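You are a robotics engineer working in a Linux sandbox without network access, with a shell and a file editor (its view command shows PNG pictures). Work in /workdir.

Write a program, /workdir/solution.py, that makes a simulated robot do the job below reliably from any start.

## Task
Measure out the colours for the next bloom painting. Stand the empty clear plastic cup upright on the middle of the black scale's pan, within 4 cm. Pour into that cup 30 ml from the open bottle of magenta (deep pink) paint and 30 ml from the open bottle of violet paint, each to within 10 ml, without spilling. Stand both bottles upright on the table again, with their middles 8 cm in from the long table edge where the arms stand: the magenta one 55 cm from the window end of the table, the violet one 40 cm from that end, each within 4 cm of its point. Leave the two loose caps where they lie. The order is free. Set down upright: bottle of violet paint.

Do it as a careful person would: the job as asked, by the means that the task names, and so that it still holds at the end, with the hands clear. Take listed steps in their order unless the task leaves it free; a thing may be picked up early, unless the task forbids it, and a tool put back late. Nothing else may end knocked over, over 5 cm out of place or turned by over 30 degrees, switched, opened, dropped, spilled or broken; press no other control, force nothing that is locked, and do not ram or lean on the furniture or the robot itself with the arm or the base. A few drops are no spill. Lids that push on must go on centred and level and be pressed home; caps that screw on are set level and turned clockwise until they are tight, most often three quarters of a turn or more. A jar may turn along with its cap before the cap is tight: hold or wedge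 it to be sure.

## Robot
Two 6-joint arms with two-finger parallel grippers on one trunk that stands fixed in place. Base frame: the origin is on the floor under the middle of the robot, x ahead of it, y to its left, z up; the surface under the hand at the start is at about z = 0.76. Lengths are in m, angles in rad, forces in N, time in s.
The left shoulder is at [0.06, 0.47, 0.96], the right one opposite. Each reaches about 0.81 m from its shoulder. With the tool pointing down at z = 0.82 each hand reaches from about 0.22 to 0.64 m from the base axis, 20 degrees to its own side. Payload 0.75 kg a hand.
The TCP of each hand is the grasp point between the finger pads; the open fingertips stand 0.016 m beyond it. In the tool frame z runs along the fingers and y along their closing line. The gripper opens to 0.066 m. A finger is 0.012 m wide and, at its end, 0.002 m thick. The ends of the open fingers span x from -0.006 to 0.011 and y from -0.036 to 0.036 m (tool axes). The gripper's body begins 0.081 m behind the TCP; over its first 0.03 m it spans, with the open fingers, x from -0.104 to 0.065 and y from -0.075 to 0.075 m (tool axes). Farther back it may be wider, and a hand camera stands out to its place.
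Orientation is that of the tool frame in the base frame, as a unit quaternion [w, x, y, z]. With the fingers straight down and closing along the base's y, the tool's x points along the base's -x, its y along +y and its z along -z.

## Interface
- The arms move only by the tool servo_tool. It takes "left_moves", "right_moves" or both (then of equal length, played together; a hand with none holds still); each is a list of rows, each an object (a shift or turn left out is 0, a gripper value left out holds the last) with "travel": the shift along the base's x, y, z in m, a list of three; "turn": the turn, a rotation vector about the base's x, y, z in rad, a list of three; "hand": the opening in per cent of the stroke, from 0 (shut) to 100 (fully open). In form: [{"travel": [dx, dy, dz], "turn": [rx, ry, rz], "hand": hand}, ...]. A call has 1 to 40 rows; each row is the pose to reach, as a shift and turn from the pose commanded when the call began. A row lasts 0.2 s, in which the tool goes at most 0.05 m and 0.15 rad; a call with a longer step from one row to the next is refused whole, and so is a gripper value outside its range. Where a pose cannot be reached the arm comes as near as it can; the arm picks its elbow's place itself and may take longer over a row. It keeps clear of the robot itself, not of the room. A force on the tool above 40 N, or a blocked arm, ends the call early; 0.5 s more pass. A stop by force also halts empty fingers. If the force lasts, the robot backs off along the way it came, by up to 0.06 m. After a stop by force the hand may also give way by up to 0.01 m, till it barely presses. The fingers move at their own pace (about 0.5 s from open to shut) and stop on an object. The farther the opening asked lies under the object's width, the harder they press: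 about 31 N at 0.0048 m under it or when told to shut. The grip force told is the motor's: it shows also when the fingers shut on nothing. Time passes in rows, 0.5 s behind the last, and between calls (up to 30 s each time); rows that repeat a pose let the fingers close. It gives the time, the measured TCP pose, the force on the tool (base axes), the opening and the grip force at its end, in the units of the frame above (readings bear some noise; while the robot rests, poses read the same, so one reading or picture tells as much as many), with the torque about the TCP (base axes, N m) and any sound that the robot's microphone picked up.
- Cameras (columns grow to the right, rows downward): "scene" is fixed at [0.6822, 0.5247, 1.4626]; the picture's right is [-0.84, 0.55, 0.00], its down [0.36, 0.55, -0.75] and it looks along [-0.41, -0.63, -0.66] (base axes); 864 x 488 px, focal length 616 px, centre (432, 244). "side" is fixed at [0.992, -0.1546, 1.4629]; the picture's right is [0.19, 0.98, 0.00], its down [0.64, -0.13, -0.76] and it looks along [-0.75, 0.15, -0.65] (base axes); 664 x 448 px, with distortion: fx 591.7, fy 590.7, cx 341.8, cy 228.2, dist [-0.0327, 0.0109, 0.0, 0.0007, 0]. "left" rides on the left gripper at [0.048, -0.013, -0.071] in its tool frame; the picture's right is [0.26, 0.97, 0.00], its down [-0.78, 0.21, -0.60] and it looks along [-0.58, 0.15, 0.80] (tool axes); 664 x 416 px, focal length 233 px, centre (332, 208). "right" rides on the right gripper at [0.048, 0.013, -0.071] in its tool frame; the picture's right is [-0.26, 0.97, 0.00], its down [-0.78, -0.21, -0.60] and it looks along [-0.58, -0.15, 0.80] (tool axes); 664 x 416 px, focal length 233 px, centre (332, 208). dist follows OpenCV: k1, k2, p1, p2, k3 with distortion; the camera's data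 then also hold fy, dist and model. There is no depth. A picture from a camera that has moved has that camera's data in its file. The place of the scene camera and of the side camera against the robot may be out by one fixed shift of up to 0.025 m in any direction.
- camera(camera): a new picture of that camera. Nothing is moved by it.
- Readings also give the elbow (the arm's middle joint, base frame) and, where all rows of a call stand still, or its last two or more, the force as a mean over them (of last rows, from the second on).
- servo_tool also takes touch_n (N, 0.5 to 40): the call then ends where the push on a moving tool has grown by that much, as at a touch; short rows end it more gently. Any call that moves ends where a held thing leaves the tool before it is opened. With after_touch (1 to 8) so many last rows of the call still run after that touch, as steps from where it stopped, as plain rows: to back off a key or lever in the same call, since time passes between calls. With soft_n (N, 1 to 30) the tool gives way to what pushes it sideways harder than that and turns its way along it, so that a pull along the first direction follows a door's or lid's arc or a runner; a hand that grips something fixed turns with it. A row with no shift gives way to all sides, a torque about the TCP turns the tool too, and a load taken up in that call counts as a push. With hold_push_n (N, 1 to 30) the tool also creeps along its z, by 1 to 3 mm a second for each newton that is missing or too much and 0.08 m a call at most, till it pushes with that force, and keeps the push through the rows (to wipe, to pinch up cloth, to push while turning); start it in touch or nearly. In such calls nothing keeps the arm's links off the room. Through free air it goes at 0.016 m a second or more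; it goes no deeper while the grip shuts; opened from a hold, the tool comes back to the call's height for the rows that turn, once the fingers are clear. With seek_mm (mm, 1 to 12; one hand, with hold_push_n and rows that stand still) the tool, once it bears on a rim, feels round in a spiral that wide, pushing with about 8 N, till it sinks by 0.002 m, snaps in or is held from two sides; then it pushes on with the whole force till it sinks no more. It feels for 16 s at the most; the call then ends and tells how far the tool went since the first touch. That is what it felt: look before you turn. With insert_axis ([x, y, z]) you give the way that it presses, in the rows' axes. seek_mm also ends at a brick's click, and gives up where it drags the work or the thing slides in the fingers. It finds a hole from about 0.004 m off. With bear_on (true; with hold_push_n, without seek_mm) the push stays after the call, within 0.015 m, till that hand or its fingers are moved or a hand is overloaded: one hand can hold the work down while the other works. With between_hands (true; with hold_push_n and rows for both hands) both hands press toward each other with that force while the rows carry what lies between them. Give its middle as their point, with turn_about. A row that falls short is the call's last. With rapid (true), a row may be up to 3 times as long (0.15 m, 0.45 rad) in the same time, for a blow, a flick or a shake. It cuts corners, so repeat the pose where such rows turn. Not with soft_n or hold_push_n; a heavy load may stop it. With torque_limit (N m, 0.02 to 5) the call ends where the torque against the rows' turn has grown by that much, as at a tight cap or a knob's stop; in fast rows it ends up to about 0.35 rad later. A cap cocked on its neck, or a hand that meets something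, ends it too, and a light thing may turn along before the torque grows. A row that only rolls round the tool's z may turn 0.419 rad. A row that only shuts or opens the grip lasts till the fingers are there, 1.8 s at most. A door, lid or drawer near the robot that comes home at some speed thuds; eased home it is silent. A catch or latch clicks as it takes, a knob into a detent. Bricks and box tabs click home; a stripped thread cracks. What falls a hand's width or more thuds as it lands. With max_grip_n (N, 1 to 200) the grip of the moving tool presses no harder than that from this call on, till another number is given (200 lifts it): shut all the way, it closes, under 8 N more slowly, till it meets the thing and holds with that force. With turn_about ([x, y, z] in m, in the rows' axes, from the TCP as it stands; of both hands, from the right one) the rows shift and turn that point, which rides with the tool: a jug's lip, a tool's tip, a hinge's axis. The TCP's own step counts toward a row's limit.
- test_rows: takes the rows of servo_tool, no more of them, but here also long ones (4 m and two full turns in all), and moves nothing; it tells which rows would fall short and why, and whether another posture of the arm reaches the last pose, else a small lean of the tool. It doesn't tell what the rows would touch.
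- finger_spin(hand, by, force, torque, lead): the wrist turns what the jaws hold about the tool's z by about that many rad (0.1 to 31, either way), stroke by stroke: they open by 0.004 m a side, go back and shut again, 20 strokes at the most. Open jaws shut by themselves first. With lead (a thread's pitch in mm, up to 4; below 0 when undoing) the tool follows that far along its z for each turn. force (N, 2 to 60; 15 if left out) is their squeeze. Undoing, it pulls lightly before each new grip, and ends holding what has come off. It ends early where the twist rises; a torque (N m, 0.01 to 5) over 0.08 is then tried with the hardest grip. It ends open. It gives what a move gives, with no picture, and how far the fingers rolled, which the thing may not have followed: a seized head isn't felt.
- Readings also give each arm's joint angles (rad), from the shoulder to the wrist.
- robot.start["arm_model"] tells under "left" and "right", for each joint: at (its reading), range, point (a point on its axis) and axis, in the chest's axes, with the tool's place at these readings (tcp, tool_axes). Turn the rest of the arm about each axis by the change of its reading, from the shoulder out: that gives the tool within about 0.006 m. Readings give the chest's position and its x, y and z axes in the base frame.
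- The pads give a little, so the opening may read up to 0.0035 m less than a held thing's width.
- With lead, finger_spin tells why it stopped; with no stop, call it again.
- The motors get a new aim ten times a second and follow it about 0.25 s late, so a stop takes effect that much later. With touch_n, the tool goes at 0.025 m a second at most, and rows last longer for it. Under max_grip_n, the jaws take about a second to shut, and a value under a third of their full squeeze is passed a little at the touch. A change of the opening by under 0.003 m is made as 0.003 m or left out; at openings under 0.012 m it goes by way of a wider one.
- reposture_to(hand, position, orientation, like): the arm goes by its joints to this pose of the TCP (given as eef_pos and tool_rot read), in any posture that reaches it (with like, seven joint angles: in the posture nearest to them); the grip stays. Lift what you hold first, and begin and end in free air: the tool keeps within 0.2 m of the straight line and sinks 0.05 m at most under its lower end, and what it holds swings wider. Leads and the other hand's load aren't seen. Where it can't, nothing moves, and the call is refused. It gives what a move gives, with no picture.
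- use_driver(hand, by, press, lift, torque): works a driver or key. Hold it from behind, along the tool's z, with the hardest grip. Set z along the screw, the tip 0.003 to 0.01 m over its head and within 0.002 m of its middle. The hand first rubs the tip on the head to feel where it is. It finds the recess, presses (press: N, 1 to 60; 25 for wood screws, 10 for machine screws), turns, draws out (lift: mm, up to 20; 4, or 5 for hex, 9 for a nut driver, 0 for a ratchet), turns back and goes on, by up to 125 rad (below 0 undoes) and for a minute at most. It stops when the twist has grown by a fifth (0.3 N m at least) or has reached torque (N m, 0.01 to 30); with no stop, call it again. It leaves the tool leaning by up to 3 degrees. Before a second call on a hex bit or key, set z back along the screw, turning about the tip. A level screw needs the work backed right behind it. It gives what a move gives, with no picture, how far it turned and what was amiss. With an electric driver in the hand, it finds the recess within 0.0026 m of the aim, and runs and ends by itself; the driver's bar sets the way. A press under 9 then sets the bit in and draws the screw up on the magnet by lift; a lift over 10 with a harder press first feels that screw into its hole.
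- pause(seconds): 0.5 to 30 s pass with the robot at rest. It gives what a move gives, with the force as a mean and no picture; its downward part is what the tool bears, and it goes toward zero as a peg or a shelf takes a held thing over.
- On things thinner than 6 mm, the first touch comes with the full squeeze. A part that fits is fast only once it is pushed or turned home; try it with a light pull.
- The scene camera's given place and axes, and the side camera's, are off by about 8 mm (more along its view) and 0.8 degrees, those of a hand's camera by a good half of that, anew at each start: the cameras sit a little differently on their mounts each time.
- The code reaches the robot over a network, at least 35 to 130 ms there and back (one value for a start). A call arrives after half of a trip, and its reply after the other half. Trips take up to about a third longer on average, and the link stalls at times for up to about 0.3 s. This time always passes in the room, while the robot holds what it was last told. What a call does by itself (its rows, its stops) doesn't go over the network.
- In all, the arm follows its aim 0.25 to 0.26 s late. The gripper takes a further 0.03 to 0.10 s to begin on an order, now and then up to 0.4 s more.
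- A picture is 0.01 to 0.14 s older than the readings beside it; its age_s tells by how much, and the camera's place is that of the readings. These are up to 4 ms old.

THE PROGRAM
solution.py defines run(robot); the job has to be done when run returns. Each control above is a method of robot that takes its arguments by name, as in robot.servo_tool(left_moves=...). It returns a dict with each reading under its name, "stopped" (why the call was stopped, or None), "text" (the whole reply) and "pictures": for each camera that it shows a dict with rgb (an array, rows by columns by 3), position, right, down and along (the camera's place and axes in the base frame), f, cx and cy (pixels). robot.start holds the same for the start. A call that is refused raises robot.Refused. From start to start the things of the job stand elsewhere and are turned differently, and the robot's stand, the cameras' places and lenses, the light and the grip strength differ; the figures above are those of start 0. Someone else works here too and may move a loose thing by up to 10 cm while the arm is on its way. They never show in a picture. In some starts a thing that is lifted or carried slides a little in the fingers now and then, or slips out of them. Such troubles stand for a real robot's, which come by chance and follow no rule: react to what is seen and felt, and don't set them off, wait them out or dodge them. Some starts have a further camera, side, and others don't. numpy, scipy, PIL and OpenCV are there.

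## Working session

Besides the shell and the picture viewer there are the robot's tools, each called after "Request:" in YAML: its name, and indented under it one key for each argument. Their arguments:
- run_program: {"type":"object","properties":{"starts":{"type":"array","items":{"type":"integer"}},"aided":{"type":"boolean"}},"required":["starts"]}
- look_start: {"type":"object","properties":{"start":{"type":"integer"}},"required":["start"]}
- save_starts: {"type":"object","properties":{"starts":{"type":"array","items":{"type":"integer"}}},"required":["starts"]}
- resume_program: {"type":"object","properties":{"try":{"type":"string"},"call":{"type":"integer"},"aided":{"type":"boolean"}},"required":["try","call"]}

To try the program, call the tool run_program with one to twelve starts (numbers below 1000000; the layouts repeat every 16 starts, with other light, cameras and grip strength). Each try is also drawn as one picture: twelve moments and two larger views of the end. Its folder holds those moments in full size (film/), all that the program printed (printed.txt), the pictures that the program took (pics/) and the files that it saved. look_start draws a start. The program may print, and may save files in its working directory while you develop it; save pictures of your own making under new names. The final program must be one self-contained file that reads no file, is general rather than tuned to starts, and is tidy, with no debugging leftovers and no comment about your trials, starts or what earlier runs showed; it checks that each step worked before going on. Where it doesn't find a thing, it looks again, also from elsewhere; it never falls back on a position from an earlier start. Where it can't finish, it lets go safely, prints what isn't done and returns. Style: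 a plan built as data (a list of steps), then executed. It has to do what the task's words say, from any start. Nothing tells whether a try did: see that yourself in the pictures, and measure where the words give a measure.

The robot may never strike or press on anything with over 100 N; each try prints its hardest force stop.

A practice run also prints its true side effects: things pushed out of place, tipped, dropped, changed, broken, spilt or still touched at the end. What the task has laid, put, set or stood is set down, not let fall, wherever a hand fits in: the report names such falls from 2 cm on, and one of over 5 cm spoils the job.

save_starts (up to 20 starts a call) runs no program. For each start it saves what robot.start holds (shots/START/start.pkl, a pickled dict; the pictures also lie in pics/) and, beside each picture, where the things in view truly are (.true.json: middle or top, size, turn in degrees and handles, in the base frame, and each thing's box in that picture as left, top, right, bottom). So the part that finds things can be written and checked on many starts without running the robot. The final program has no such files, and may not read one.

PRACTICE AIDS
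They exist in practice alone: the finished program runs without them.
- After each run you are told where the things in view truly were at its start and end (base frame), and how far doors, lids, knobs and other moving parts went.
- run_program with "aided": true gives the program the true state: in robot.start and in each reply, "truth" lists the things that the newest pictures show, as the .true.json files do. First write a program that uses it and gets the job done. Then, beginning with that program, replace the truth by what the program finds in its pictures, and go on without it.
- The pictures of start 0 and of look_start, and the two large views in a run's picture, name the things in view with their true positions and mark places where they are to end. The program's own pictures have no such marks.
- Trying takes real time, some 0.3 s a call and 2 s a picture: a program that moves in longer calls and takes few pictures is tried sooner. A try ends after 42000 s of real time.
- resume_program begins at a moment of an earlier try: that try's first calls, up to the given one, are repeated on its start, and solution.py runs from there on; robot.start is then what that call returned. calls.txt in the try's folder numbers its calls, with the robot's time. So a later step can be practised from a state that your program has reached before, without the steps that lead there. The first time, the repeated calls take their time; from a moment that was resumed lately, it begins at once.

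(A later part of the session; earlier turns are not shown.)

```bash
cd /workdir; ls; ls src dev runs; wc -l src/*.py; cat src/p1.py src/p15.py
```

```text
dev
pics
runs
shots
solution.py
src
start0
dev:
an1.py
an3.py
arm0.py
common.py
e1.py
e2.py
e3.py
kin.py
lib0.py
m1.png
m2.png
m3.png
mont.py
summ.py
t1.py
t10.py
t2.py
t3.py
t4.py
t5.py
t6.py
t7.py
t8.py
t9.py

runs:
002_start0
003_start0
004_start0
005_start0
006_start0

src:
p1.py
p15.py
p2.py
p3.py
p4.py
p5.py
   83 src/p1.py
   91 src/p15.py
  360 src/p2.py
  157 src/p3.py
  213 src/p4.py
  385 src/p5.py
 1289 total
"""Stand the cup on the scale, weigh two paints into it and put the bottles in their places."""
import math
from collections import namedtuple
from functools import lru_cache

import cv2
import numpy as np
from numpy.lib.stride_tricks import sliding_window_view
from scipy.ndimage import gaussian_filter1d
from scipy.spatial.transform import Rotation

# ------------------------------------------------------------------ the job

PAINTS = ("violet", "magenta")
FROM_EDGE, FROM_END = 0.08, {"magenta": 0.55, "violet": 0.40}
PLACE_TOLERANCE = 0.022                              # a thing farther than this from its place is set down anew
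TABLE_Z = 0.76
SCALE_SIZE = (0.22, 0.17, 0.018)
PAN = np.array([0.018, 0.0, SCALE_SIZE[2]])          # in the scale's frame: x runs away from the display
DISPLAY = np.array([-0.086, 0.0, SCALE_SIZE[2]])
DISPLAY_SIZE = (0.025, 0.061)
CUP_HEIGHT, CUP_RIM, CUP_FOOT = 0.071, 0.036, 0.025
BOTTLE_HEIGHT, BOTTLE_RADIUS = 0.148, 0.0255
UP = np.array([0.0, 0.0, 1.0])


class Trouble(Exception):
    """A step cannot be finished."""


# ----------------------------------------------------------------- geometry

Pose = namedtuple("Pose", "p R")


def turn(vector):
    return Rotation.from_rotvec(vector).as_matrix()


def turn_vector(R):
    return Rotation.from_matrix(R).as_rotvec()


def about(axis, angles):
    """Rotation matrices about the x (0), y (1) or z (2) axis."""
    i, j = (axis + 1) % 3, (axis + 2) % 3
    R = np.zeros(np.shape(angles) + (3, 3))
    R[..., axis, axis] = 1
    R[..., i, i] = R[..., j, j] = np.cos(angles)
    R[..., j, i] = np.sin(angles)
    R[..., i, j] = -R[..., j, i]
    return R


def unit(v):
    return v / np.maximum(np.linalg.norm(v, axis=-1, keepdims=True), 1e-9)


def standing(x, y, z=TABLE_Z, yaw=0.0):
    return Pose(np.array([x, y, z], float), about(2, yaw))


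def placed(pose, points):
    return pose.p + np.asarray(points) @ pose.R.T


def chain(a, b):
    return Pose(a.p + (a.R @ b.p[..., None])[..., 0], a.R @ b.R)


def inverse(a):
    return Pose(-a.R.T @ a.p, a.R.T)


def shifted(pose, shift):
    return Pose(pose.p + shift, pose.R)


def tool_pose(reading, hand):
    w, x, y, z = reading[hand + "_tool_rot"]
    return Pose(np.array(reading[hand + "_eef_pos"], float), Rotation.from_quat([x, y, z, w]).as_matrix())




# -------------------------------------------------------- the robot's build

SIDE = {"left": -1, "right": 1}
UPPER_ARM, FOREARM, HAND = math.hypot(0.3, 0.06), 0.3, 0.2
UPPER_ARM_SLANT = math.atan2(0.3, 0.06)
WRIST_TO_TOOL = np.array([[0, 0, 1.0], [0, 1, 0], [-1, 0, 0]])
JOINT_LOW = np.array([-3.05, -1.815, 0.035, -3.05, -1.83, -3.05])
JOINT_HIGH = np.array([3.05, 1.222, 3.107, 3.05, 2.0, 3.05])
FULL_OPENING = 0.066
PLATFORM_TOP, PLATFORM_FRONT = 0.833, 0.18           # the plate that the arms are bolted to
ROBOT_POSTS = np.array([[0.06, 0.47, 0.075, 1.0], [0.06, -0.47, 0.075, 1.0], [0.0, 0.0, 0.03, 2.0]])   # x, y, radius, top

# In the tool frame; y is counted from the finger's pad. Spheres are x, y, z and radius.
FINGER_HULL = np.array([[0.010, -0.001, 0.018], [-0.003, -0.001, 0.018], [0.010, 0.002, 0.018], [0.017, 0.034, -0.028],
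                        [0.019, 0.036, -0.040], [0.012, 0.045, -0.066], [-0.02, 0.045, -0.075], [-0.03, -0.002, -0.06]])
FINGER_SPHERES = np.array([[0.003, 0.004, 0.008, 0.009], [0, 0.008, -0.012, 0.013], [0, 0.017, -0.035, 0.02], [0, 0.018, -0.062, 0.024]])
BODY_SPHERES = np.array([[0, 0.052, -0.096, 0.025], [0, -0.052, -0.096, 0.025], [0, 0, -0.1, 0.035], [0.047, 0, -0.085, 0.02],
                         [-0.078, 0, -0.1, 0.032], [-0.045, 0, -0.125, 0.028], [0, 0, -0.145, 0.038], [0, 0, -0.2, 0.042]])


def shoulder(hand):
    return np.array([0.06, -0.47 * SIDE[hand], 0.96])


def skeleton(hand, joints):
    """The elbow, the wrist and the tool's pose for one or many sets of joint angles."""
    q, side = np.moveaxis(joints, -1, 0), SIDE[hand]
    heading = about(2, side * q[0])
    forearm = heading @ about(1, q[1] + q[2] - math.pi / 2)
    elbow = shoulder(hand) + UPPER_ARM * (heading @ about(1, q[1] - UPPER_ARM_SLANT))[..., 0]
    wrist = elbow + FOREARM * forearm[..., 0]
    R = forearm @ about(0, side * q[3]) @ about(1, q[4]) @ about(0, side * q[5]) @ WRIST_TO_TOOL
    return elbow, wrist, Pose(wrist + HAND * R[..., 2], R)


def forward(hand, joints):
    return skeleton(hand, joints)[2]


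def backward(hand, pose, bend):
    """Joint angles for one or many tool poses, with the wrist bent to the side of bend's sign; NaN out of reach."""
    side, bend = SIDE[hand], np.sign(bend)
    x, y, z = np.moveaxis(pose.p - HAND * pose.R[..., 2] - shoulder(hand), -1, 0)
    heading, out = np.arctan2(y, x), np.hypot(x, y)
    span = np.hypot(out, z)
    with np.errstate(invalid="ignore"):
        upper = np.arctan2(z, out) + np.arccos((UPPER_ARM ** 2 + span ** 2 - FOREARM ** 2) / (2 * UPPER_ARM * span))
    lower = np.arctan2(z - UPPER_ARM * np.sin(upper), out - UPPER_ARM * np.cos(upper))
    M = about(1, lower) @ about(2, -heading) @ pose.R @ WRIST_TO_TOOL.T
    lift = UPPER_ARM_SLANT - upper
    return np.stack([side * heading, lift, math.pi / 2 - lower - lift,
                     side * np.arctan2(bend * M[..., 1, 0], -bend * M[..., 2, 0]),
                     bend * np.arccos(np.clip(M[..., 0, 0], -1, 1)),
                     side * np.arctan2(bend * M[..., 0, 1], bend * M[..., 0, 2])], axis=-1)


def both_fingers(points, opening):
    """A finger's points or spheres, for either finger at this opening."""
    pair = [points.copy(), points.copy()]
    for finger, side in zip(pair, (-1, 1)):
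        finger[:, 1] = side * (points[:, 1] + opening / 2)
    return pair


def moved_spheres(pose, spheres):
    centres = pose.p[..., None, :] + spheres[:, :3] @ np.swapaxes(pose.R, -1, -2)
    return np.concatenate([centres, np.broadcast_to(spheres[:, 3:], centres.shape[:-1] + (1,))], axis=-1)


def link_spheres(start, end, radii):
    share = np.linspace(0, 1, len(radii), endpoint=False)[:, None]
    centres = start[..., None, :] + share * (end - start)[..., None, :]
    return np.concatenate([centres, np.broadcast_to(np.array(radii)[:, None], centres.shape[:-1] + (1,))], axis=-1)


def arm_spheres(hand, joints, opening):
    """Spheres that wrap the forearm and the hand, the fingers first."""
    elbow, wrist, tool = skeleton(hand, joints)
    on_hand = np.vstack(both_fingers(FINGER_SPHERES, opening) + [BODY_SPHERES])
    return np.concatenate([moved_spheres(tool, on_hand), link_spheres(elbow, wrist, [0.055, 0.04, 0.035, 0.04, 0.04, 0.038])], axis=-2)


def whole_arm_spheres(hand, joints, opening):
    upper = link_spheres(shoulder(hand), skeleton(hand, joints)[0], [0.07, 0.04, 0.035, 0.035, 0.035, 0.04])
    return np.vstack([arm_spheres(hand, joints, opening), upper])


def joints_of(reading, hand):
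    return np.delete(np.array(reading[hand + "_joint angles"], float), 2)
```

```bash
cd /workdir; cat src/p4.py
```

```text
# ----------------------------------------------------------- moving the arms

FRICTION = np.array([0.007, 0.020, 0.008, 0.004, 0.005, 0.006])     # rad by which a moving joint trails its order
STRAIGHT_WRIST = 0.3                                 # nearer to straight than this, the servo cannot steer the wrist


def between(a, b, shares):
    shares = np.asarray(shares)[:, None]
    return Pose(a.p + shares * (b.p - a.p), turn(shares * turn_vector(b.R @ a.R.T)) @ a.R)


def distance_and_angle(a, b):
    return np.linalg.norm(b.p - a.p, axis=-1), np.linalg.norm(turn_vector(b.R @ np.swapaxes(a.R, -1, -2)), axis=-1)


class Arm:
    """One arm, steered by its joint angles with allowance for their friction and sag."""

    def __init__(self, robot, hand, readings):
        self.robot, self.hand, self.readings = robot, hand, readings
        self.order = self.goal = self.joints
        self.lead, self.sag = np.zeros(6), np.array([0, 0.003, 0.02, 0, 0, 0])
        self.load, self.grasp = None, None           # the name of the thing held, and its pose in the tool's frame

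    @property
    def joints(self):
        return joints_of(self.readings, self.hand)

    @property
    def pose(self):
        return tool_pose(self.readings, self.hand)

    @property
    def opening(self):
        return self.readings[self.hand + "_opening"]

    def spheres(self):
        return whole_arm_spheres(self.hand, self.joints, self.opening)

    def call(self, control, **arguments):
        try:
            reply = control(**arguments)
        except self.robot.Refused as refusal:
            raise Trouble(f"the {self.hand} arm refused a move: {refusal}")
        self.readings.update(reply)
        if reply["stopped"] or "out of reach" in reply["text"]:
            self.order = self.goal = self.joints
            raise Trouble(f"the {self.hand} arm stopped short: {reply['stopped'] or 'out of reach'}")

    def send(self, orders, opening=None, limits=(0.045, 0.14), **options):
        """Plays the joint orders as rows of the servo, splitting any step that is too long for one row."""
        steps = [self.order]
        for order in orders:
            distance, angle = distance_and_angle(forward(self.hand, steps[-1]), forward(self.hand, order))
            steps += list(np.linspace(steps[-1], order, int(max(distance / limits[0], angle / limits[1])) + 2)[1:])
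        for first in range(1, len(steps), 40):
            base, poses = forward(self.hand, self.order), forward(self.hand, np.array(steps[first:first + 40]))
            rows = [{"travel": (p - base.p).tolist(), "turn": turn_vector(R @ base.R.T).tolist()} for p, R in zip(*poses)]
            if opening is not None:
                rows[0]["hand"] = opening
            self.order = steps[first:first + 40][-1]
            self.call(self.robot.servo_tool, **{self.hand + "_moves": rows}, **options)

    def order_for(self, joints):
        self.lead = np.clip(self.lead + (joints - self.goal) / 0.002, -1, 1)
        self.goal = joints
        return joints - self.sag + FRICTION * self.lead

    def follow(self, path, pace=1.0, opening=None):
        """Eases along a path of joint angles that begins where the arm is; pace 1 is 0.04 m or 0.12 rad a row at most."""
        if not np.isfinite(path).all() or np.abs(np.diff(path, axis=0)).max() > 1:
            raise Trouble(f"the {self.hand} arm cannot follow the way")
        distance, angle = distance_and_angle(forward(self.hand, path[:-1]), forward(self.hand, path[1:]))
        lengths = np.max([distance / 0.04, angle / 0.12, np.abs(np.diff(path, axis=0)).max(1) / 0.2], axis=0) / pace
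        run = np.concatenate([[0], np.cumsum(lengths + 1e-9)])
        count = int(run[-1]) + 4
        at = np.cumsum(np.minimum(np.minimum(np.arange(1, count + 1), np.arange(count, 0, -1)), 4))
        self.goal = path[0]
        rows = np.column_stack([np.interp(at / at[-1] * run[-1], run, joint) for joint in path.T])
        self.send([self.order_for(joints) for joints in rows], opening)
        self.sag += np.clip(0.7 * (self.joints - self.goal), -0.025, 0.025) * (np.abs(self.lead) > 0.99)

    def swing(self, target, opening=None):
        """Takes the empty hand to the target angles along a straight line of the joints."""
        start = self.joints
        if start[4] * target[4] < 0:
            shares = np.clip((np.sign(start[4]) * STRAIGHT_WRIST * np.array([1, -1]) - start[4]) / (target[4] - start[4]), 0, 1)
            before, after = start + shares[:, None] * (target - start)
            self.follow(np.linspace(start, before, 20), opening=opening)
            self.reposture(after)
        self.follow(np.linspace(self.joints, target, 20), opening=opening)

    def reposture(self, joints):
        self.order = self.order_for(joints)
        pose = forward(self.hand, self.order)
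        self.call(self.robot.reposture_to, hand=self.hand, position=pose.p.tolist(),
                  orientation=np.roll(Rotation.from_matrix(pose.R).as_quat(), 1).tolist(), like=np.insert(self.order, 2, 0).tolist())

    def line(self, target, pace=0.4):
        self.follow(backward(self.hand, between(self.pose, target, np.linspace(0, 1, 20)), self.joints[4]), pace)

    def reach(self, target, pace=0.4):
        """Goes straight to the target and makes good what friction leaves over."""
        for _ in range(3):
            self.line(target, pace)
            distance, angle = distance_and_angle(self.pose, target)
            if distance < 0.005 and angle < 0.035:
                break

    def roll(self, angle):
        """Turns the hand about its own axis with the last joint alone."""
        self.send([self.order_for(self.goal + np.eye(6)[5] * SIDE[self.hand] * angle)], limits=(0.045, 0.4))

    def grip(self, opening, force=200):
        self.send([self.order] * 3, opening, max_grip_n=force)

    def touch_down(self, height):
        """Lowers the load, which hangs about that high, till the arm stays behind its goal because the load bears."""
        self.line(shifted(self.pose, -UP * max(height - 0.012, 0.004)), 0.25)
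        start, lags = forward(self.hand, self.goal), []
        for depth in np.arange(0, 0.06, 0.004):
            goal = backward(self.hand, shifted(start, -UP * depth), self.joints[4])
            if depth:
                self.send([self.order_for(goal)])
            lags.append(self.pose.p[2] - forward(self.hand, goal).p[2])
            if lags[-1] > min(min(lags), 0.003) + 0.007:
                return
        raise Trouble(f"the {self.load} found nothing to stand on")


# ------------------------------------------------------------------ planning

LOW_THINGS, CLUTTER = 0.02, 0.055                    # heights over the table: scale and caps, tools that lie about
LOAD_SPHERES = {"cup": np.array([[0, 0, 0.028, 0.034], [0, 0, 0.052, 0.038]]),
                **{paint: np.array([[0, 0, 0.024, 0.029], [0, 0, 0.06, 0.027], [0, 0, 0.098, 0.028], [0, 0, 0.135, 0.017]]) for paint in PAINTS}}
Room = namedtuple("Room", "floor wall posts spheres")


def gaps(room, spheres):
    """How far each sphere stays from everything in the room."""
    x, y, z, radius = np.moveaxis(spheres, -1, 0)
    beside = np.hypot(x[..., None] - room.posts[:, 0], y[..., None] - room.posts[:, 1]) - room.posts[:, 2]
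    posts = np.hypot(np.maximum(beside, 0), np.maximum(z[..., None] - room.posts[:, 3], 0)).min(-1)
    others = (np.linalg.norm(spheres[..., None, :3] - room.spheres[:, :3], axis=-1) - room.spheres[:, 3]).min(-1, initial=1.0)
    platform = np.hypot(np.maximum(x - PLATFORM_FRONT, 0), np.maximum(z - PLATFORM_TOP, 0))
    return np.min([z - room.floor, y - room.wall, posts, others - 0.01, platform], axis=0) - radius


def margins(hand, joints, room, opening, load=None, may_straighten=False):
    """How much is to spare in each respect at each posture: 1 is plenty and 0 is nothing."""
    spheres = arm_spheres(hand, joints, opening)
    if load is not None:
        spheres = np.concatenate([spheres, moved_spheres(forward(hand, joints), load)], axis=-2)
    bend = np.abs(joints[..., 4:5])
    parts = [(gaps(room, spheres) - 0.005) / 0.035, np.minimum(joints - JOINT_LOW, JOINT_HIGH - joints) / 0.3 - 0.2,
             (joints[..., 2:3] - 0.55) / 0.4, (1.85 - bend) / 0.3, (bend - STRAIGHT_WRIST) / 0.3 + 2 * may_straighten]
    return np.nan_to_num(np.concatenate(parts, axis=-1), nan=-9)


def strain(spare):
    """How awkward each posture is; 100 and more where it cannot be taken."""
    return (np.clip(1 - spare, 0, None) ** 2).sum(-1) + 100 * (spare.min(-1) < 0)


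def easiest_way(ways, spare_of):
    """Of paths of joint angles that share their ends, the one that is short and has most to spare."""
    best, least = None, math.inf
    for way in ways:
        steps = np.linalg.norm(np.diff(way, axis=0) * [1.5, 1.5, 1.2, 0.5, 0.7, 0.4], axis=1)
        if steps.max() < 0.5 and steps.sum() < least:
            spare = spare_of(way)
            cost = (steps * (1 + strain(np.maximum(spare, 0))[1:])).sum()
            if cost < least and (spare >= np.minimum(np.minimum(spare[0], spare[-1]) - 0.1, 0)).all():
                best, least = way, cost
    return best


def swing_way(arm, target, room):
    """A way for the empty hand: straight lines of the joints, by one point between."""
    start, random = arm.joints, np.random.default_rng(0)
    middles = (start + target) / 2 + random.normal(size=(200, 6)) * np.linspace(0, 0.7, 200)[:, None] * [0.6, 0.6, 0.6, 1, 1, 1]
    middles = [q for q in middles if abs(q[4]) > STRAIGHT_WRIST + 0.1] + [start + share * (target - start) for share in (0.02, 0.98)]
    ways = [np.vstack([np.linspace(start, q, 20), np.linspace(q, target, 20)[1:]]) for q in middles[::-1]]
    way = easiest_way(ways, lambda way: margins(arm.hand, way, room, FULL_OPENING, may_straighten=True))
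    if way is None:
        raise Trouble(f"there is no free way for the {arm.hand} hand")
    return [target] if np.abs(way[19] - np.linspace(start, target, 51)).max(1).min() < 0.08 else [way[19], target]


def carry_way(arm, target, room):
    """A way for the loaded hand: straight lines of the tool by one pose between, with the load never tipped far."""
    start, random, shares = arm.pose, np.random.default_rng(0), np.linspace(0, 1, 20)
    halfway = between(start, target, [0.5])
    ways = []
    for spread in np.linspace(0, 1, 200):
        shift = random.normal(size=3) * spread * 0.09
        middle = Pose(halfway.p[0] + [shift[0], shift[1], abs(shift[2])], about(2, random.normal() * spread * 0.7) @ halfway.R[0])
        legs = Pose(*map(np.concatenate, zip(between(start, middle, shares), between(middle, target, shares[1:]))))
        uprightness = (legs.R @ arm.grasp.R)[:, 2, 2]
        if uprightness.min() > min(uprightness[0], uprightness[-1]) - 0.02:
            ways.append(backward(arm.hand, legs, arm.joints[4]))
    load = moved_spheres(arm.grasp, LOAD_SPHERES[arm.load])
    way = easiest_way(ways, lambda way: margins(arm.hand, way, room, arm.opening, load))
    if way is None:
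        raise Trouble(f"there is no free way to carry the {arm.load}")
    return way


def pointing(yaw, pitch):
    """The tool's axes when it points that way, pitched down, with the fingers side by side."""
    return about(2, yaw) @ about(1, pitch) @ WRIST_TO_TOOL
```

```bash
cd /workdir; cat src/p5.py
```

```text
# ---------------------------------------------------------------- the steps

# Holds are tool poses in the thing's frame, each with a cost. Bend is the side to which the wrist is bent.
# The hand looks from each standoff before it closes in.
Grip = namedtuple("Grip", "holds bend opening force widths standoffs lift")
CUP_WALL = Pose(np.array([0.032, 0, 0.055]), about(1, math.radians(8)) @ pointing(math.pi / 2, math.pi / 2))
CUP_GRIP = Grip([(CUP_WALL, 0), (Pose(CUP_WALL.p, CUP_WALL.R @ about(2, math.pi)), 0)],
                1, 60, 10, (0.0012, 0.012), (0.1, 0.058), 0.085)
BOTTLE_GRIP = Grip([(Pose(np.array([0, 0, 0.082]), pointing(0, math.radians(pitch))), cost) for pitch, cost in ((26, 0), (34, 0.5), (42, 2))],
                   -1, 100, 200, (0.04, 0.056), (0.095, 0.045), 0.09)
GRIPS = {"cup": CUP_GRIP, **{paint: BOTTLE_GRIP for paint in PAINTS}}
SPINS = np.radians(np.arange(0, 360, 7.5))
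LOOKOUTS = [(0.28, 0.21, 1.1, 88), (0.3, 0.34, 1.08, 80), (0.34, 0.13, 1.1, 75)]      # x, y to the arm's own side, z, pitch

MOUTH = np.array([0, 0, BOTTLE_HEIGHT])
MOUTH_OVER_RIM, MOUTH_SHORT = 0.045, 0.006           # where the mouth of a level bottle is held, from the middle of the rim
POISED, FIRST_TILT, LAST_TILT = np.radians([45, 62, 118])


def spun(pose, spins):
    """The pose turned about the vertical through its own origin by each of the angles."""
    return Pose(np.broadcast_to(pose.p, np.shape(spins) + (3,)), about(2, spins) @ pose.R)


def backed(pose, distance):
    return Pose(pose.p - distance * pose.R[..., 2], pose.R)


def rolled(pose, angle):
    return Pose(pose.p, pose.R @ about(2, angle))


def righted(pose):
    """The least turn that brings the pose's z upright, applied to its axes."""
    axis = np.cross(pose.R[:, 2], UP)
    return turn(unit(axis) * math.atan2(np.linalg.norm(axis), pose.R[2, 2])) @ pose.R


def tilt_of(pose):
    return math.acos(np.clip(pose.R[2, 2], -1, 1))


class Job:
    """What is known and done so far, and the steps that a plan can name."""

    def __init__(self, robot):
        self.robot, self.readings = robot, dict(robot.start)
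        self.arms = {hand: Arm(robot, hand, self.readings) for hand in SIDE}
        self.eyes = Eyes(robot, self.arms)
        self.where = self.eyes.where
        self.poured = dict.fromkeys(PAINTS, 0.0)
        self.lookout = 0

    def room(self, arm, without=(), floor=CLUTTER):
        """What an arm has to keep clear of."""
        sizes = {"cup": (CUP_RIM, CUP_HEIGHT), **{paint: (BOTTLE_RADIUS, BOTTLE_HEIGHT) for paint in PAINTS}}
        posts = [[*self.where[name].p[:2], radius, self.where[name].p[2] + height] for name, (radius, height) in sizes.items()
                 if name in self.where and name not in without and not self.eyes.is_held(name)]
        other = self.other(arm)
        spheres = other.spheres()
        if other.load:
            spheres = np.vstack([spheres, moved_spheres(chain(other.pose, other.grasp), LOAD_SPHERES[other.load])])
        wall = self.eyes.corner.p[1] + 0.04 if self.eyes.corner else -1.0
        return Room(TABLE_Z + floor, wall, np.vstack([ROBOT_POSTS] + posts), spheres)

    def other(self, arm):
        return self.arms["left" if arm.hand == "right" else "right"]

    def holder(self, name):
        return next(arm for arm in self.arms.values() if arm.load == name)

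    def travel(self, arm, target, opening):
        for joints in swing_way(arm, target, self.room(arm)):
            arm.swing(joints, opening)

    def retire(self, arm):
        x, y, z, pitch = LOOKOUTS[self.lookout % len(LOOKOUTS)]
        target = backward(arm.hand, Pose(np.array([x, -SIDE[arm.hand] * y, z]), pointing(0, math.radians(pitch))), 1)
        if np.abs(arm.joints - target).max() > 0.1 or arm.opening < 0.9 * FULL_OPENING:
            self.travel(arm, target, 100)

    def goal(self, name):
        """Where a thing is to stand; a bottle leaves a finger's breadth to the scale."""
        if name == "cup":
            return standing(*placed(self.where["scale"], PAN))
        spot = placed(self.eyes.corner, [FROM_EDGE, FROM_END[name], 0])
        spots = spot + grid(ticks(0.015, 0.003), ticks(0.015, 0.003), [0])
        crowding = [max(self.eyes.inside_scale(standing(*p)) + BOTTLE_RADIUS + 0.03, 0) for p in spots]
        return standing(*spots[np.argmin(2 * np.array(crowding) + np.linalg.norm(spots - spot, axis=1))])

    def in_place(self, name):
        return np.linalg.norm((self.where[name].p - self.goal(name).p)[:2]) < PLACE_TOLERANCE

    # Looking round

    def survey(self, _=None):
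        """Finds the things and the table's corner, from other lookouts if need be."""
        names = missing = ["scale", "magenta", "violet", "cup", "edge"]
        if not self.eyes.mount:
            for hand in SIDE:
                self.eyes.view(hand)
        for _ in LOOKOUTS:
            for arm in self.arms.values():
                self.retire(arm)
            views = [self.eyes.view(camera) for camera in self.eyes.fixed + list(SIDE)]
            unseen = self.eyes.locate(names, views)
            missing = [name for name in missing if name in unseen]
            if not self.eyes.corner and "edge" not in unseen and "scale" not in unseen:
                self.eyes.measure_table(views)
            if self.eyes.corner and set(missing) <= {"edge"}:
                return
            self.lookout += 1
        raise Trouble("cannot see the " + (", ".join(missing) or "window end of the table"))

    # Taking and setting down

    def stances(self, arm, name, place, hold, spins):
        """The strain of having the hand on a thing at this place, backed off from it and lifted, for each spin."""
        grip = GRIPS[name]
        at = chain(spun(place, spins), hold)
        poses = [at, backed(at, grip.standoffs[0] / 2), backed(at, grip.standoffs[0]), shifted(at, UP * grip.lift)]
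        room = self.room(arm, [name], LOW_THINGS if name != "cup" else 0)._replace(spheres=np.zeros((0, 4)))
        opening = FULL_OPENING * grip.opening / 100
        return np.mean([strain(margins(arm.hand, backward(arm.hand, pose, grip.bend), room, opening)) for pose in poses], axis=0)

    def choose_hold(self, name):
        """The arm and the hold with which a thing is best taken, and later set down."""
        choices = []
        for arm in self.arms.values():
            for hold, cost in GRIPS[name].holds:
                taking = self.stances(arm, name, self.where[name], hold, SPINS)
                setting = self.stances(arm, name, self.goal(name), hold, SPINS)
                joints = [backward(arm.hand, chain(spun(place, SPINS), hold), GRIPS[name].bend) for place in (self.where[name], self.goal(name))]
                turning = np.nan_to_num(np.abs(joints[0][:, None] - joints[1])[..., 3:].sum(-1))
                costs = cost + taking + (setting + 0.2 * turning).min(1) + 0.1 * np.nan_to_num(np.abs(joints[0][:, 3::2]).sum(1))
                choices.append((costs.min(), arm, chain(standing(0, 0, 0, SPINS[costs.argmin()]), hold)))
        cost, arm, hold = min(choices, key=lambda choice: choice[0])
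        if cost >= 25:
            raise Trouble(f"no hand can get at the {name}")
        return arm, hold

    def pick(self, name):
        grip, (arm, hold) = GRIPS[name], self.choose_hold(name)
        thing = self.where[name]
        self.retire(self.other(arm))
        self.travel(arm, backward(arm.hand, backed(chain(thing, hold), grip.standoffs[0]), grip.bend), grip.opening)
        standoffs = list(grip.standoffs) + [0]
        for _ in range(len(standoffs) + 5):
            _, seen = self.eyes.seen_from_hand(arm.hand, name, lambda tool: thing, 0.035 if standoffs[0] == grip.standoffs[0] else 0.02)
            if seen is None:
                arm.line(backed(arm.pose, grip.standoffs[0] - standoffs[0] + 0.01))
                raise Trouble(f"the {name} is not where it was")
            thing = chain(arm.pose, seen)
            miss = chain(inverse(arm.pose), backed(chain(thing, hold), standoffs[0])).p
            if (np.abs(miss) < (0.03 if standoffs[0] == grip.standoffs[0] else np.array([0.008, 0.005, 0.008]))).all():
                standoffs.pop(0)
                if not standoffs:
                    break
            arm.reach(backed(chain(thing, hold), standoffs[0]))
        else:
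            arm.line(backed(arm.pose, grip.standoffs[0] - standoffs[0] + 0.01))
            raise Trouble(f"the hand does not line up with the {name}")
        arm.load, arm.grasp = name, inverse(hold)
        arm.grip(0, grip.force)
        self.check_hold(arm)
        arm.line(shifted(arm.pose, UP * grip.lift))
        self.check_hold(arm)

    def check_hold(self, arm):
        """Makes sure that the load is still between the fingers, and notes how it lies there now."""
        name, (narrowest, widest) = arm.load, GRIPS[arm.load].widths
        if not narrowest < arm.opening < widest:
            arm.load = None
            raise Trouble(f"the {name} is not between the fingers")
        view, seen = self.eyes.seen_from_hand(arm.hand, name, lambda tool: chain(tool, arm.grasp), 0.02)
        arm.grasp = seen or arm.grasp
        return view

    def sight_load(self, arm, names=()):
        """The load's true pose, from all cameras that see it."""
        views = [self.check_hold(arm)] + [self.eyes.view(camera) for camera in self.eyes.fixed + [self.other(arm).hand]]
        self.where[arm.load] = chain(arm.pose, arm.grasp)
        unseen = self.eyes.locate(["scale", *names, arm.load], views)
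        return self.where[arm.load], unseen

    def shift_load(self, arm, now, wanted):
        """Moves the hand so that its load, now truly at one pose, comes to the other."""
        arm.reach(chain(chain(wanted, inverse(now)), arm.pose))

    def place(self, name):
        arm, grip = self.holder(name), GRIPS[name]
        self.retire(self.other(arm))
        hold, goal = inverse(arm.grasp), self.goal(name)
        targets = chain(spun(shifted(goal, UP * grip.lift), SPINS), hold)
        turning = np.nan_to_num(np.abs(backward(arm.hand, targets, grip.bend) - arm.joints)[:, 3:].sum(1))
        best = np.argmin(self.stances(arm, name, goal, hold, SPINS) + 0.2 * turning)
        arm.follow(carry_way(arm, Pose(targets.p[best], targets.R[best]), self.room(arm)), 0.6)
        now, _ = self.sight_load(arm)
        self.shift_load(arm, now, Pose(self.goal(name).p + UP * 0.03, righted(now)))
        now, _ = self.sight_load(arm)
        goal = self.goal(name)
        if np.linalg.norm((now.p - goal.p)[:2]) > 0.008 or tilt_of(now) > 0.05:
            wanted = Pose(goal.p + UP * 0.02, righted(now))
            self.shift_load(arm, now, wanted)
            now = wanted
        arm.touch_down(now.p[2] - goal.p[2])
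        self.where[name] = standing(*now.p[:2], goal.p[2])
        self.release(arm)

    def release(self, arm):
        grip, arm.load = GRIPS[arm.load], None
        arm.grip(grip.opening)
        arm.line(backed(arm.pose, grip.standoffs[0]))

    # Pouring

    def pouring_pose(self, grasp, axes, roll):
        """The tool's pose, before it rolls, from which that roll brings the mouth over the cup."""
        level = axes @ about(2, roll)
        way = unit((level @ grasp.R[:, 2]) * [1, 1, 0])
        mouth = self.where["cup"].p + UP * (CUP_HEIGHT + MOUTH_OVER_RIM) - MOUTH_SHORT * way
        return Pose(mouth - level @ placed(grasp, MOUTH), axes)

    @staticmethod
    def roll_for(grasp, axes, sense, tilt):
        """The roll from these axes, in that sense, at which the bottle is tipped that far."""
        rolls = sense * np.radians(np.arange(0, 150))
        return np.interp(tilt, np.maximum.accumulate(np.arccos((axes @ about(2, rolls) @ grasp.R)[:, 2, 2])), rolls)

    def choose_pour(self, arm):
        """The axes and the sense of roll for the pour, and the joint angles from which the other hand watches."""
        room, choices = self.room(arm, floor=LOW_THINGS)._replace(spheres=np.zeros((0, 4))), []
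        for yaw, pitch, sense in grid(SPINS, np.radians([0, 10]), [-1, 1]):
            axes = pointing(yaw, pitch)
            rolls = self.roll_for(arm.grasp, axes, sense, np.array([POISED, FIRST_TILT, math.pi / 2, LAST_TILT]))
            joints = backward(arm.hand, rolled(self.pouring_pose(arm.grasp, axes, rolls[2]), rolls), -1)
            if np.abs(np.diff(joints, axis=0)).max() < 1:
                cost = strain(margins(arm.hand, joints, room, arm.opening)).mean() + (sense == SIDE[arm.hand])
                choices.append((cost + 0.1 * np.abs(joints[0] - arm.joints)[3:].sum(), axes, sense, joints))
        for cost, axes, sense, joints in sorted(choices, key=lambda choice: choice[0])[:8]:
            watch = self.choose_watch(arm, joints) if cost < 25 else None
            if watch is not None:
                return axes, sense, watch
        raise Trouble(f"there is no way to pour the {arm.load} and watch the scale")

    def choose_watch(self, pourer, postures):
        """Joint angles at which the other hand's camera sees the display, the cup and the bottle."""
        arm, scale, random, count = self.other(pourer), self.where["scale"], np.random.default_rng(self.lookout), 12000
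        bottles = chain(forward(pourer.hand, postures), pourer.grasp)
        level = Pose(bottles.p[2], bottles.R[2])
        display = placed(scale, DISPLAY + grid([-0.013, 0.013], [-0.031, 0.031], [0]))
        cup = placed(self.where["cup"], rings([(CUP_FOOT, 0), (CUP_RIM, CUP_HEIGHT)])[::12])
        bottle = placed(level, [[0, 0, z] for z in (BOTTLE_HEIGHT, 0.13, 0.11, 0.04, 0.01)])
        points = np.vstack([display, cup, bottle, placed(scale, grid([-0.1, 0.1], [-0.08, 0.08], [PAN[2]]))])
        weights = np.repeat([2, 0.5, 1, 0.4], [4, 6, 5, 4])

        focus = (display.mean(0) + 2 * bottle[0]) / 3
        bearing, rise, reach, twist = random.uniform([0, 0.35, 0.2, 0], [2 * math.pi, 1.2, 0.36, 2 * math.pi], (count, 4)).T
        toward = about(2, bearing) @ about(1, rise) @ WRIST_TO_TOOL @ about(2, twist)
        axes = toward @ about(0, random.uniform(-0.7, -0.1, count)) @ about(1, random.uniform(-0.6, 0.6, count))
        camera = Pose(focus - reach[:, None] * toward[..., 2], axes)
        mount = self.eyes.camera_in_tool(arm.hand)
        joints = backward(arm.hand, chain(camera, inverse(mount)), 1)

        lens = View(arm.hand, self.robot.start["pictures"][arm.hand])
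        lens.pose = standing(0, 0, 0)
        pixels = lens.project((points - camera.p[:, None]) @ camera.R)
        clear = np.minimum(pixels, lens.size - pixels).min(-1)
        for hull in both_fingers(FINGER_HULL, 0):
            clear = np.minimum(clear, -depth_inside(convex_outline(lens.project(placed(inverse(mount), hull))), pixels))
        fair = np.flatnonzero((clear[:, :4].min(1) > 25) & (joints > JOINT_LOW).all(1) & (joints < JOINT_HIGH).all(1))
        eyes, joints, clear = camera.p[fair], joints[fair], clear[fair]

        hands = arm_spheres(pourer.hand, postures[[0, 2]], pourer.opening).reshape(-1, 4)
        loads = moved_spheres(bottles, LOAD_SPHERES[pourer.load]).reshape(-1, 4)
        standers = [moved_spheres(self.where[name], LOAD_SPHERES[name]) for name in PAINTS if name != pourer.load]
        open_view = sight_gaps(eyes, points, np.vstack([hands[len(hands) // 2:]] + standers))
        open_view[:, :4] = sight_gaps(eyes, display, np.vstack([hands, loads, moved_spheres(self.where["cup"], LOAD_SPHERES["cup"])] + standers))
        unseen = (1 - np.clip(clear / 40, 0, 1) * np.clip(open_view / 0.02 + 0.2, 0, 1)) @ weights
        sight = eyes - display.mean(0)
        coarseness = (sight ** 2).sum(1) / np.maximum(sight[:, 2], 0.01)
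        room = self.room(arm)._replace(spheres=np.vstack([hands, loads]) + [0, 0, 0, 0.02])
        costs = unseen + 6 * coarseness + strain(margins(arm.hand, joints, room, 0)) + 0.15 * np.abs(joints - arm.joints).sum(1)
        costs += 100 * (open_view[:, :4].min(1) < 0.008)
        return joints[costs.argmin()] if costs.min(initial=100) < 100 else None

    def pour(self, name):
        arm = self.holder(name)
        watcher = self.other(arm)
        self.check_cup([self.eyes.view(camera) for camera in self.eyes.fixed + [watcher.hand]])
        axes, sense, watch = self.choose_pour(arm)
        self.travel(watcher, watch, 0)
        self.check_cup([self.eyes.view(camera) for camera in self.eyes.fixed + [watcher.hand]])
        self.check_hold(arm)

        def stance(tilt):
            pose = self.pouring_pose(arm.grasp, axes, self.roll_for(arm.grasp, axes, sense, math.pi / 2))
            return rolled(pose, self.roll_for(arm.grasp, axes, sense, tilt))

        arm.follow(carry_way(arm, shifted(stance(POISED), UP * 0.03), self.room(arm)), 0.6)
        for tilt in [POISED] + [FIRST_TILT] * 5:
            now, unseen = self.sight_load(arm, ["cup"])
            if unseen or not self.in_place("cup"):
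                raise Trouble("cannot see the bottle over the cup")
            wanted = chain(stance(tilt), arm.grasp)
            miss = placed(wanted, MOUTH) - placed(now, MOUTH)
            if tilt == FIRST_TILT and np.linalg.norm(miss) < 0.007:
                break
            self.shift_load(arm, now, chain(stance(FIRST_TILT), arm.grasp))
        else:
            raise Trouble("the bottle does not come to rest over the cup")
        self.dose(arm, sense, tilt_of(now))
        arm.line(shifted(stance(POISED), UP * 0.03 + arm.pose.p - stance(POISED).p))

    def check_cup(self, views):
        if self.eyes.locate(["scale", "cup"], views) or not self.in_place("cup"):
            raise Trouble("the cup is not on the middle of the pan")

    def weigh(self, watcher):
        view = self.eyes.view(watcher.hand)
        if self.display is None:
            found = track(view, "scale", self.where["scale"], 0.03, self.eyes.freedom("scale", view))
            self.display = found[0].pose
        matches = read_display(view, self.display)
        return int(matches.argmax()), matches.max()

    def dose(self, arm, sense, tilt):
        watcher, self.display = self.other(arm), None
        first, _ = self.weigh(watcher)
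        start = tilt
        while tilt < LAST_TILT:
            grams, match = self.weigh(watcher)
            print("   tilt", round(math.degrees(tilt), 1), grams, round(match, 2), self.readings["time_s"])
            if grams > first + 1:
                break
            step = math.radians(2)
            arm.roll(sense * step / 0.9)
            tilt += step
        history, step = [grams], 0
        while grams < first + 27:
            grams, match = self.weigh(watcher)
            history.append(grams)
            if len(history) > 8 and history[-1] - history[-8] < 2:
                print("   stalled", history)
                arm.roll(sense * math.radians(1.5))
                tilt += math.radians(1.5) * 0.9
                print("   tilt", round(math.degrees(tilt), 1), self.readings["time_s"])
                history = [grams]
                if tilt > LAST_TILT:
                    break
        print("   flow", history)
        arm.roll(-sense * 0.39)
        print("   back", self.readings["time_s"], [self.weigh(watcher)[0] for _ in range(5)])
        self.readings.update(self.robot.pause(seconds=2))
        self.poured[arm.load] = self.weigh(watcher)[0] - first
        print("   poured", self.poured)


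# ------------------------------------------------------------------ the plan

def make_plan(job):
    """The steps that are still to be done."""
    plan = []
    if not job.in_place("cup"):
        plan += [("pick", "cup"), ("place", "cup")]
    for paint in PAINTS:
        if job.poured[paint] < 20:
            plan += [("pick", paint), ("pour", paint), ("place", paint)]
        elif not job.in_place(paint):
            plan += [("pick", paint), ("place", paint)]
    return plan


def run(robot):
    job = Job(robot)
    for _ in range(2):
        job.survey()
        plan = make_plan(job)
        if not plan:
            print("Done.")
            return
        for action, name in plan:
            getattr(job, action)(name)
```

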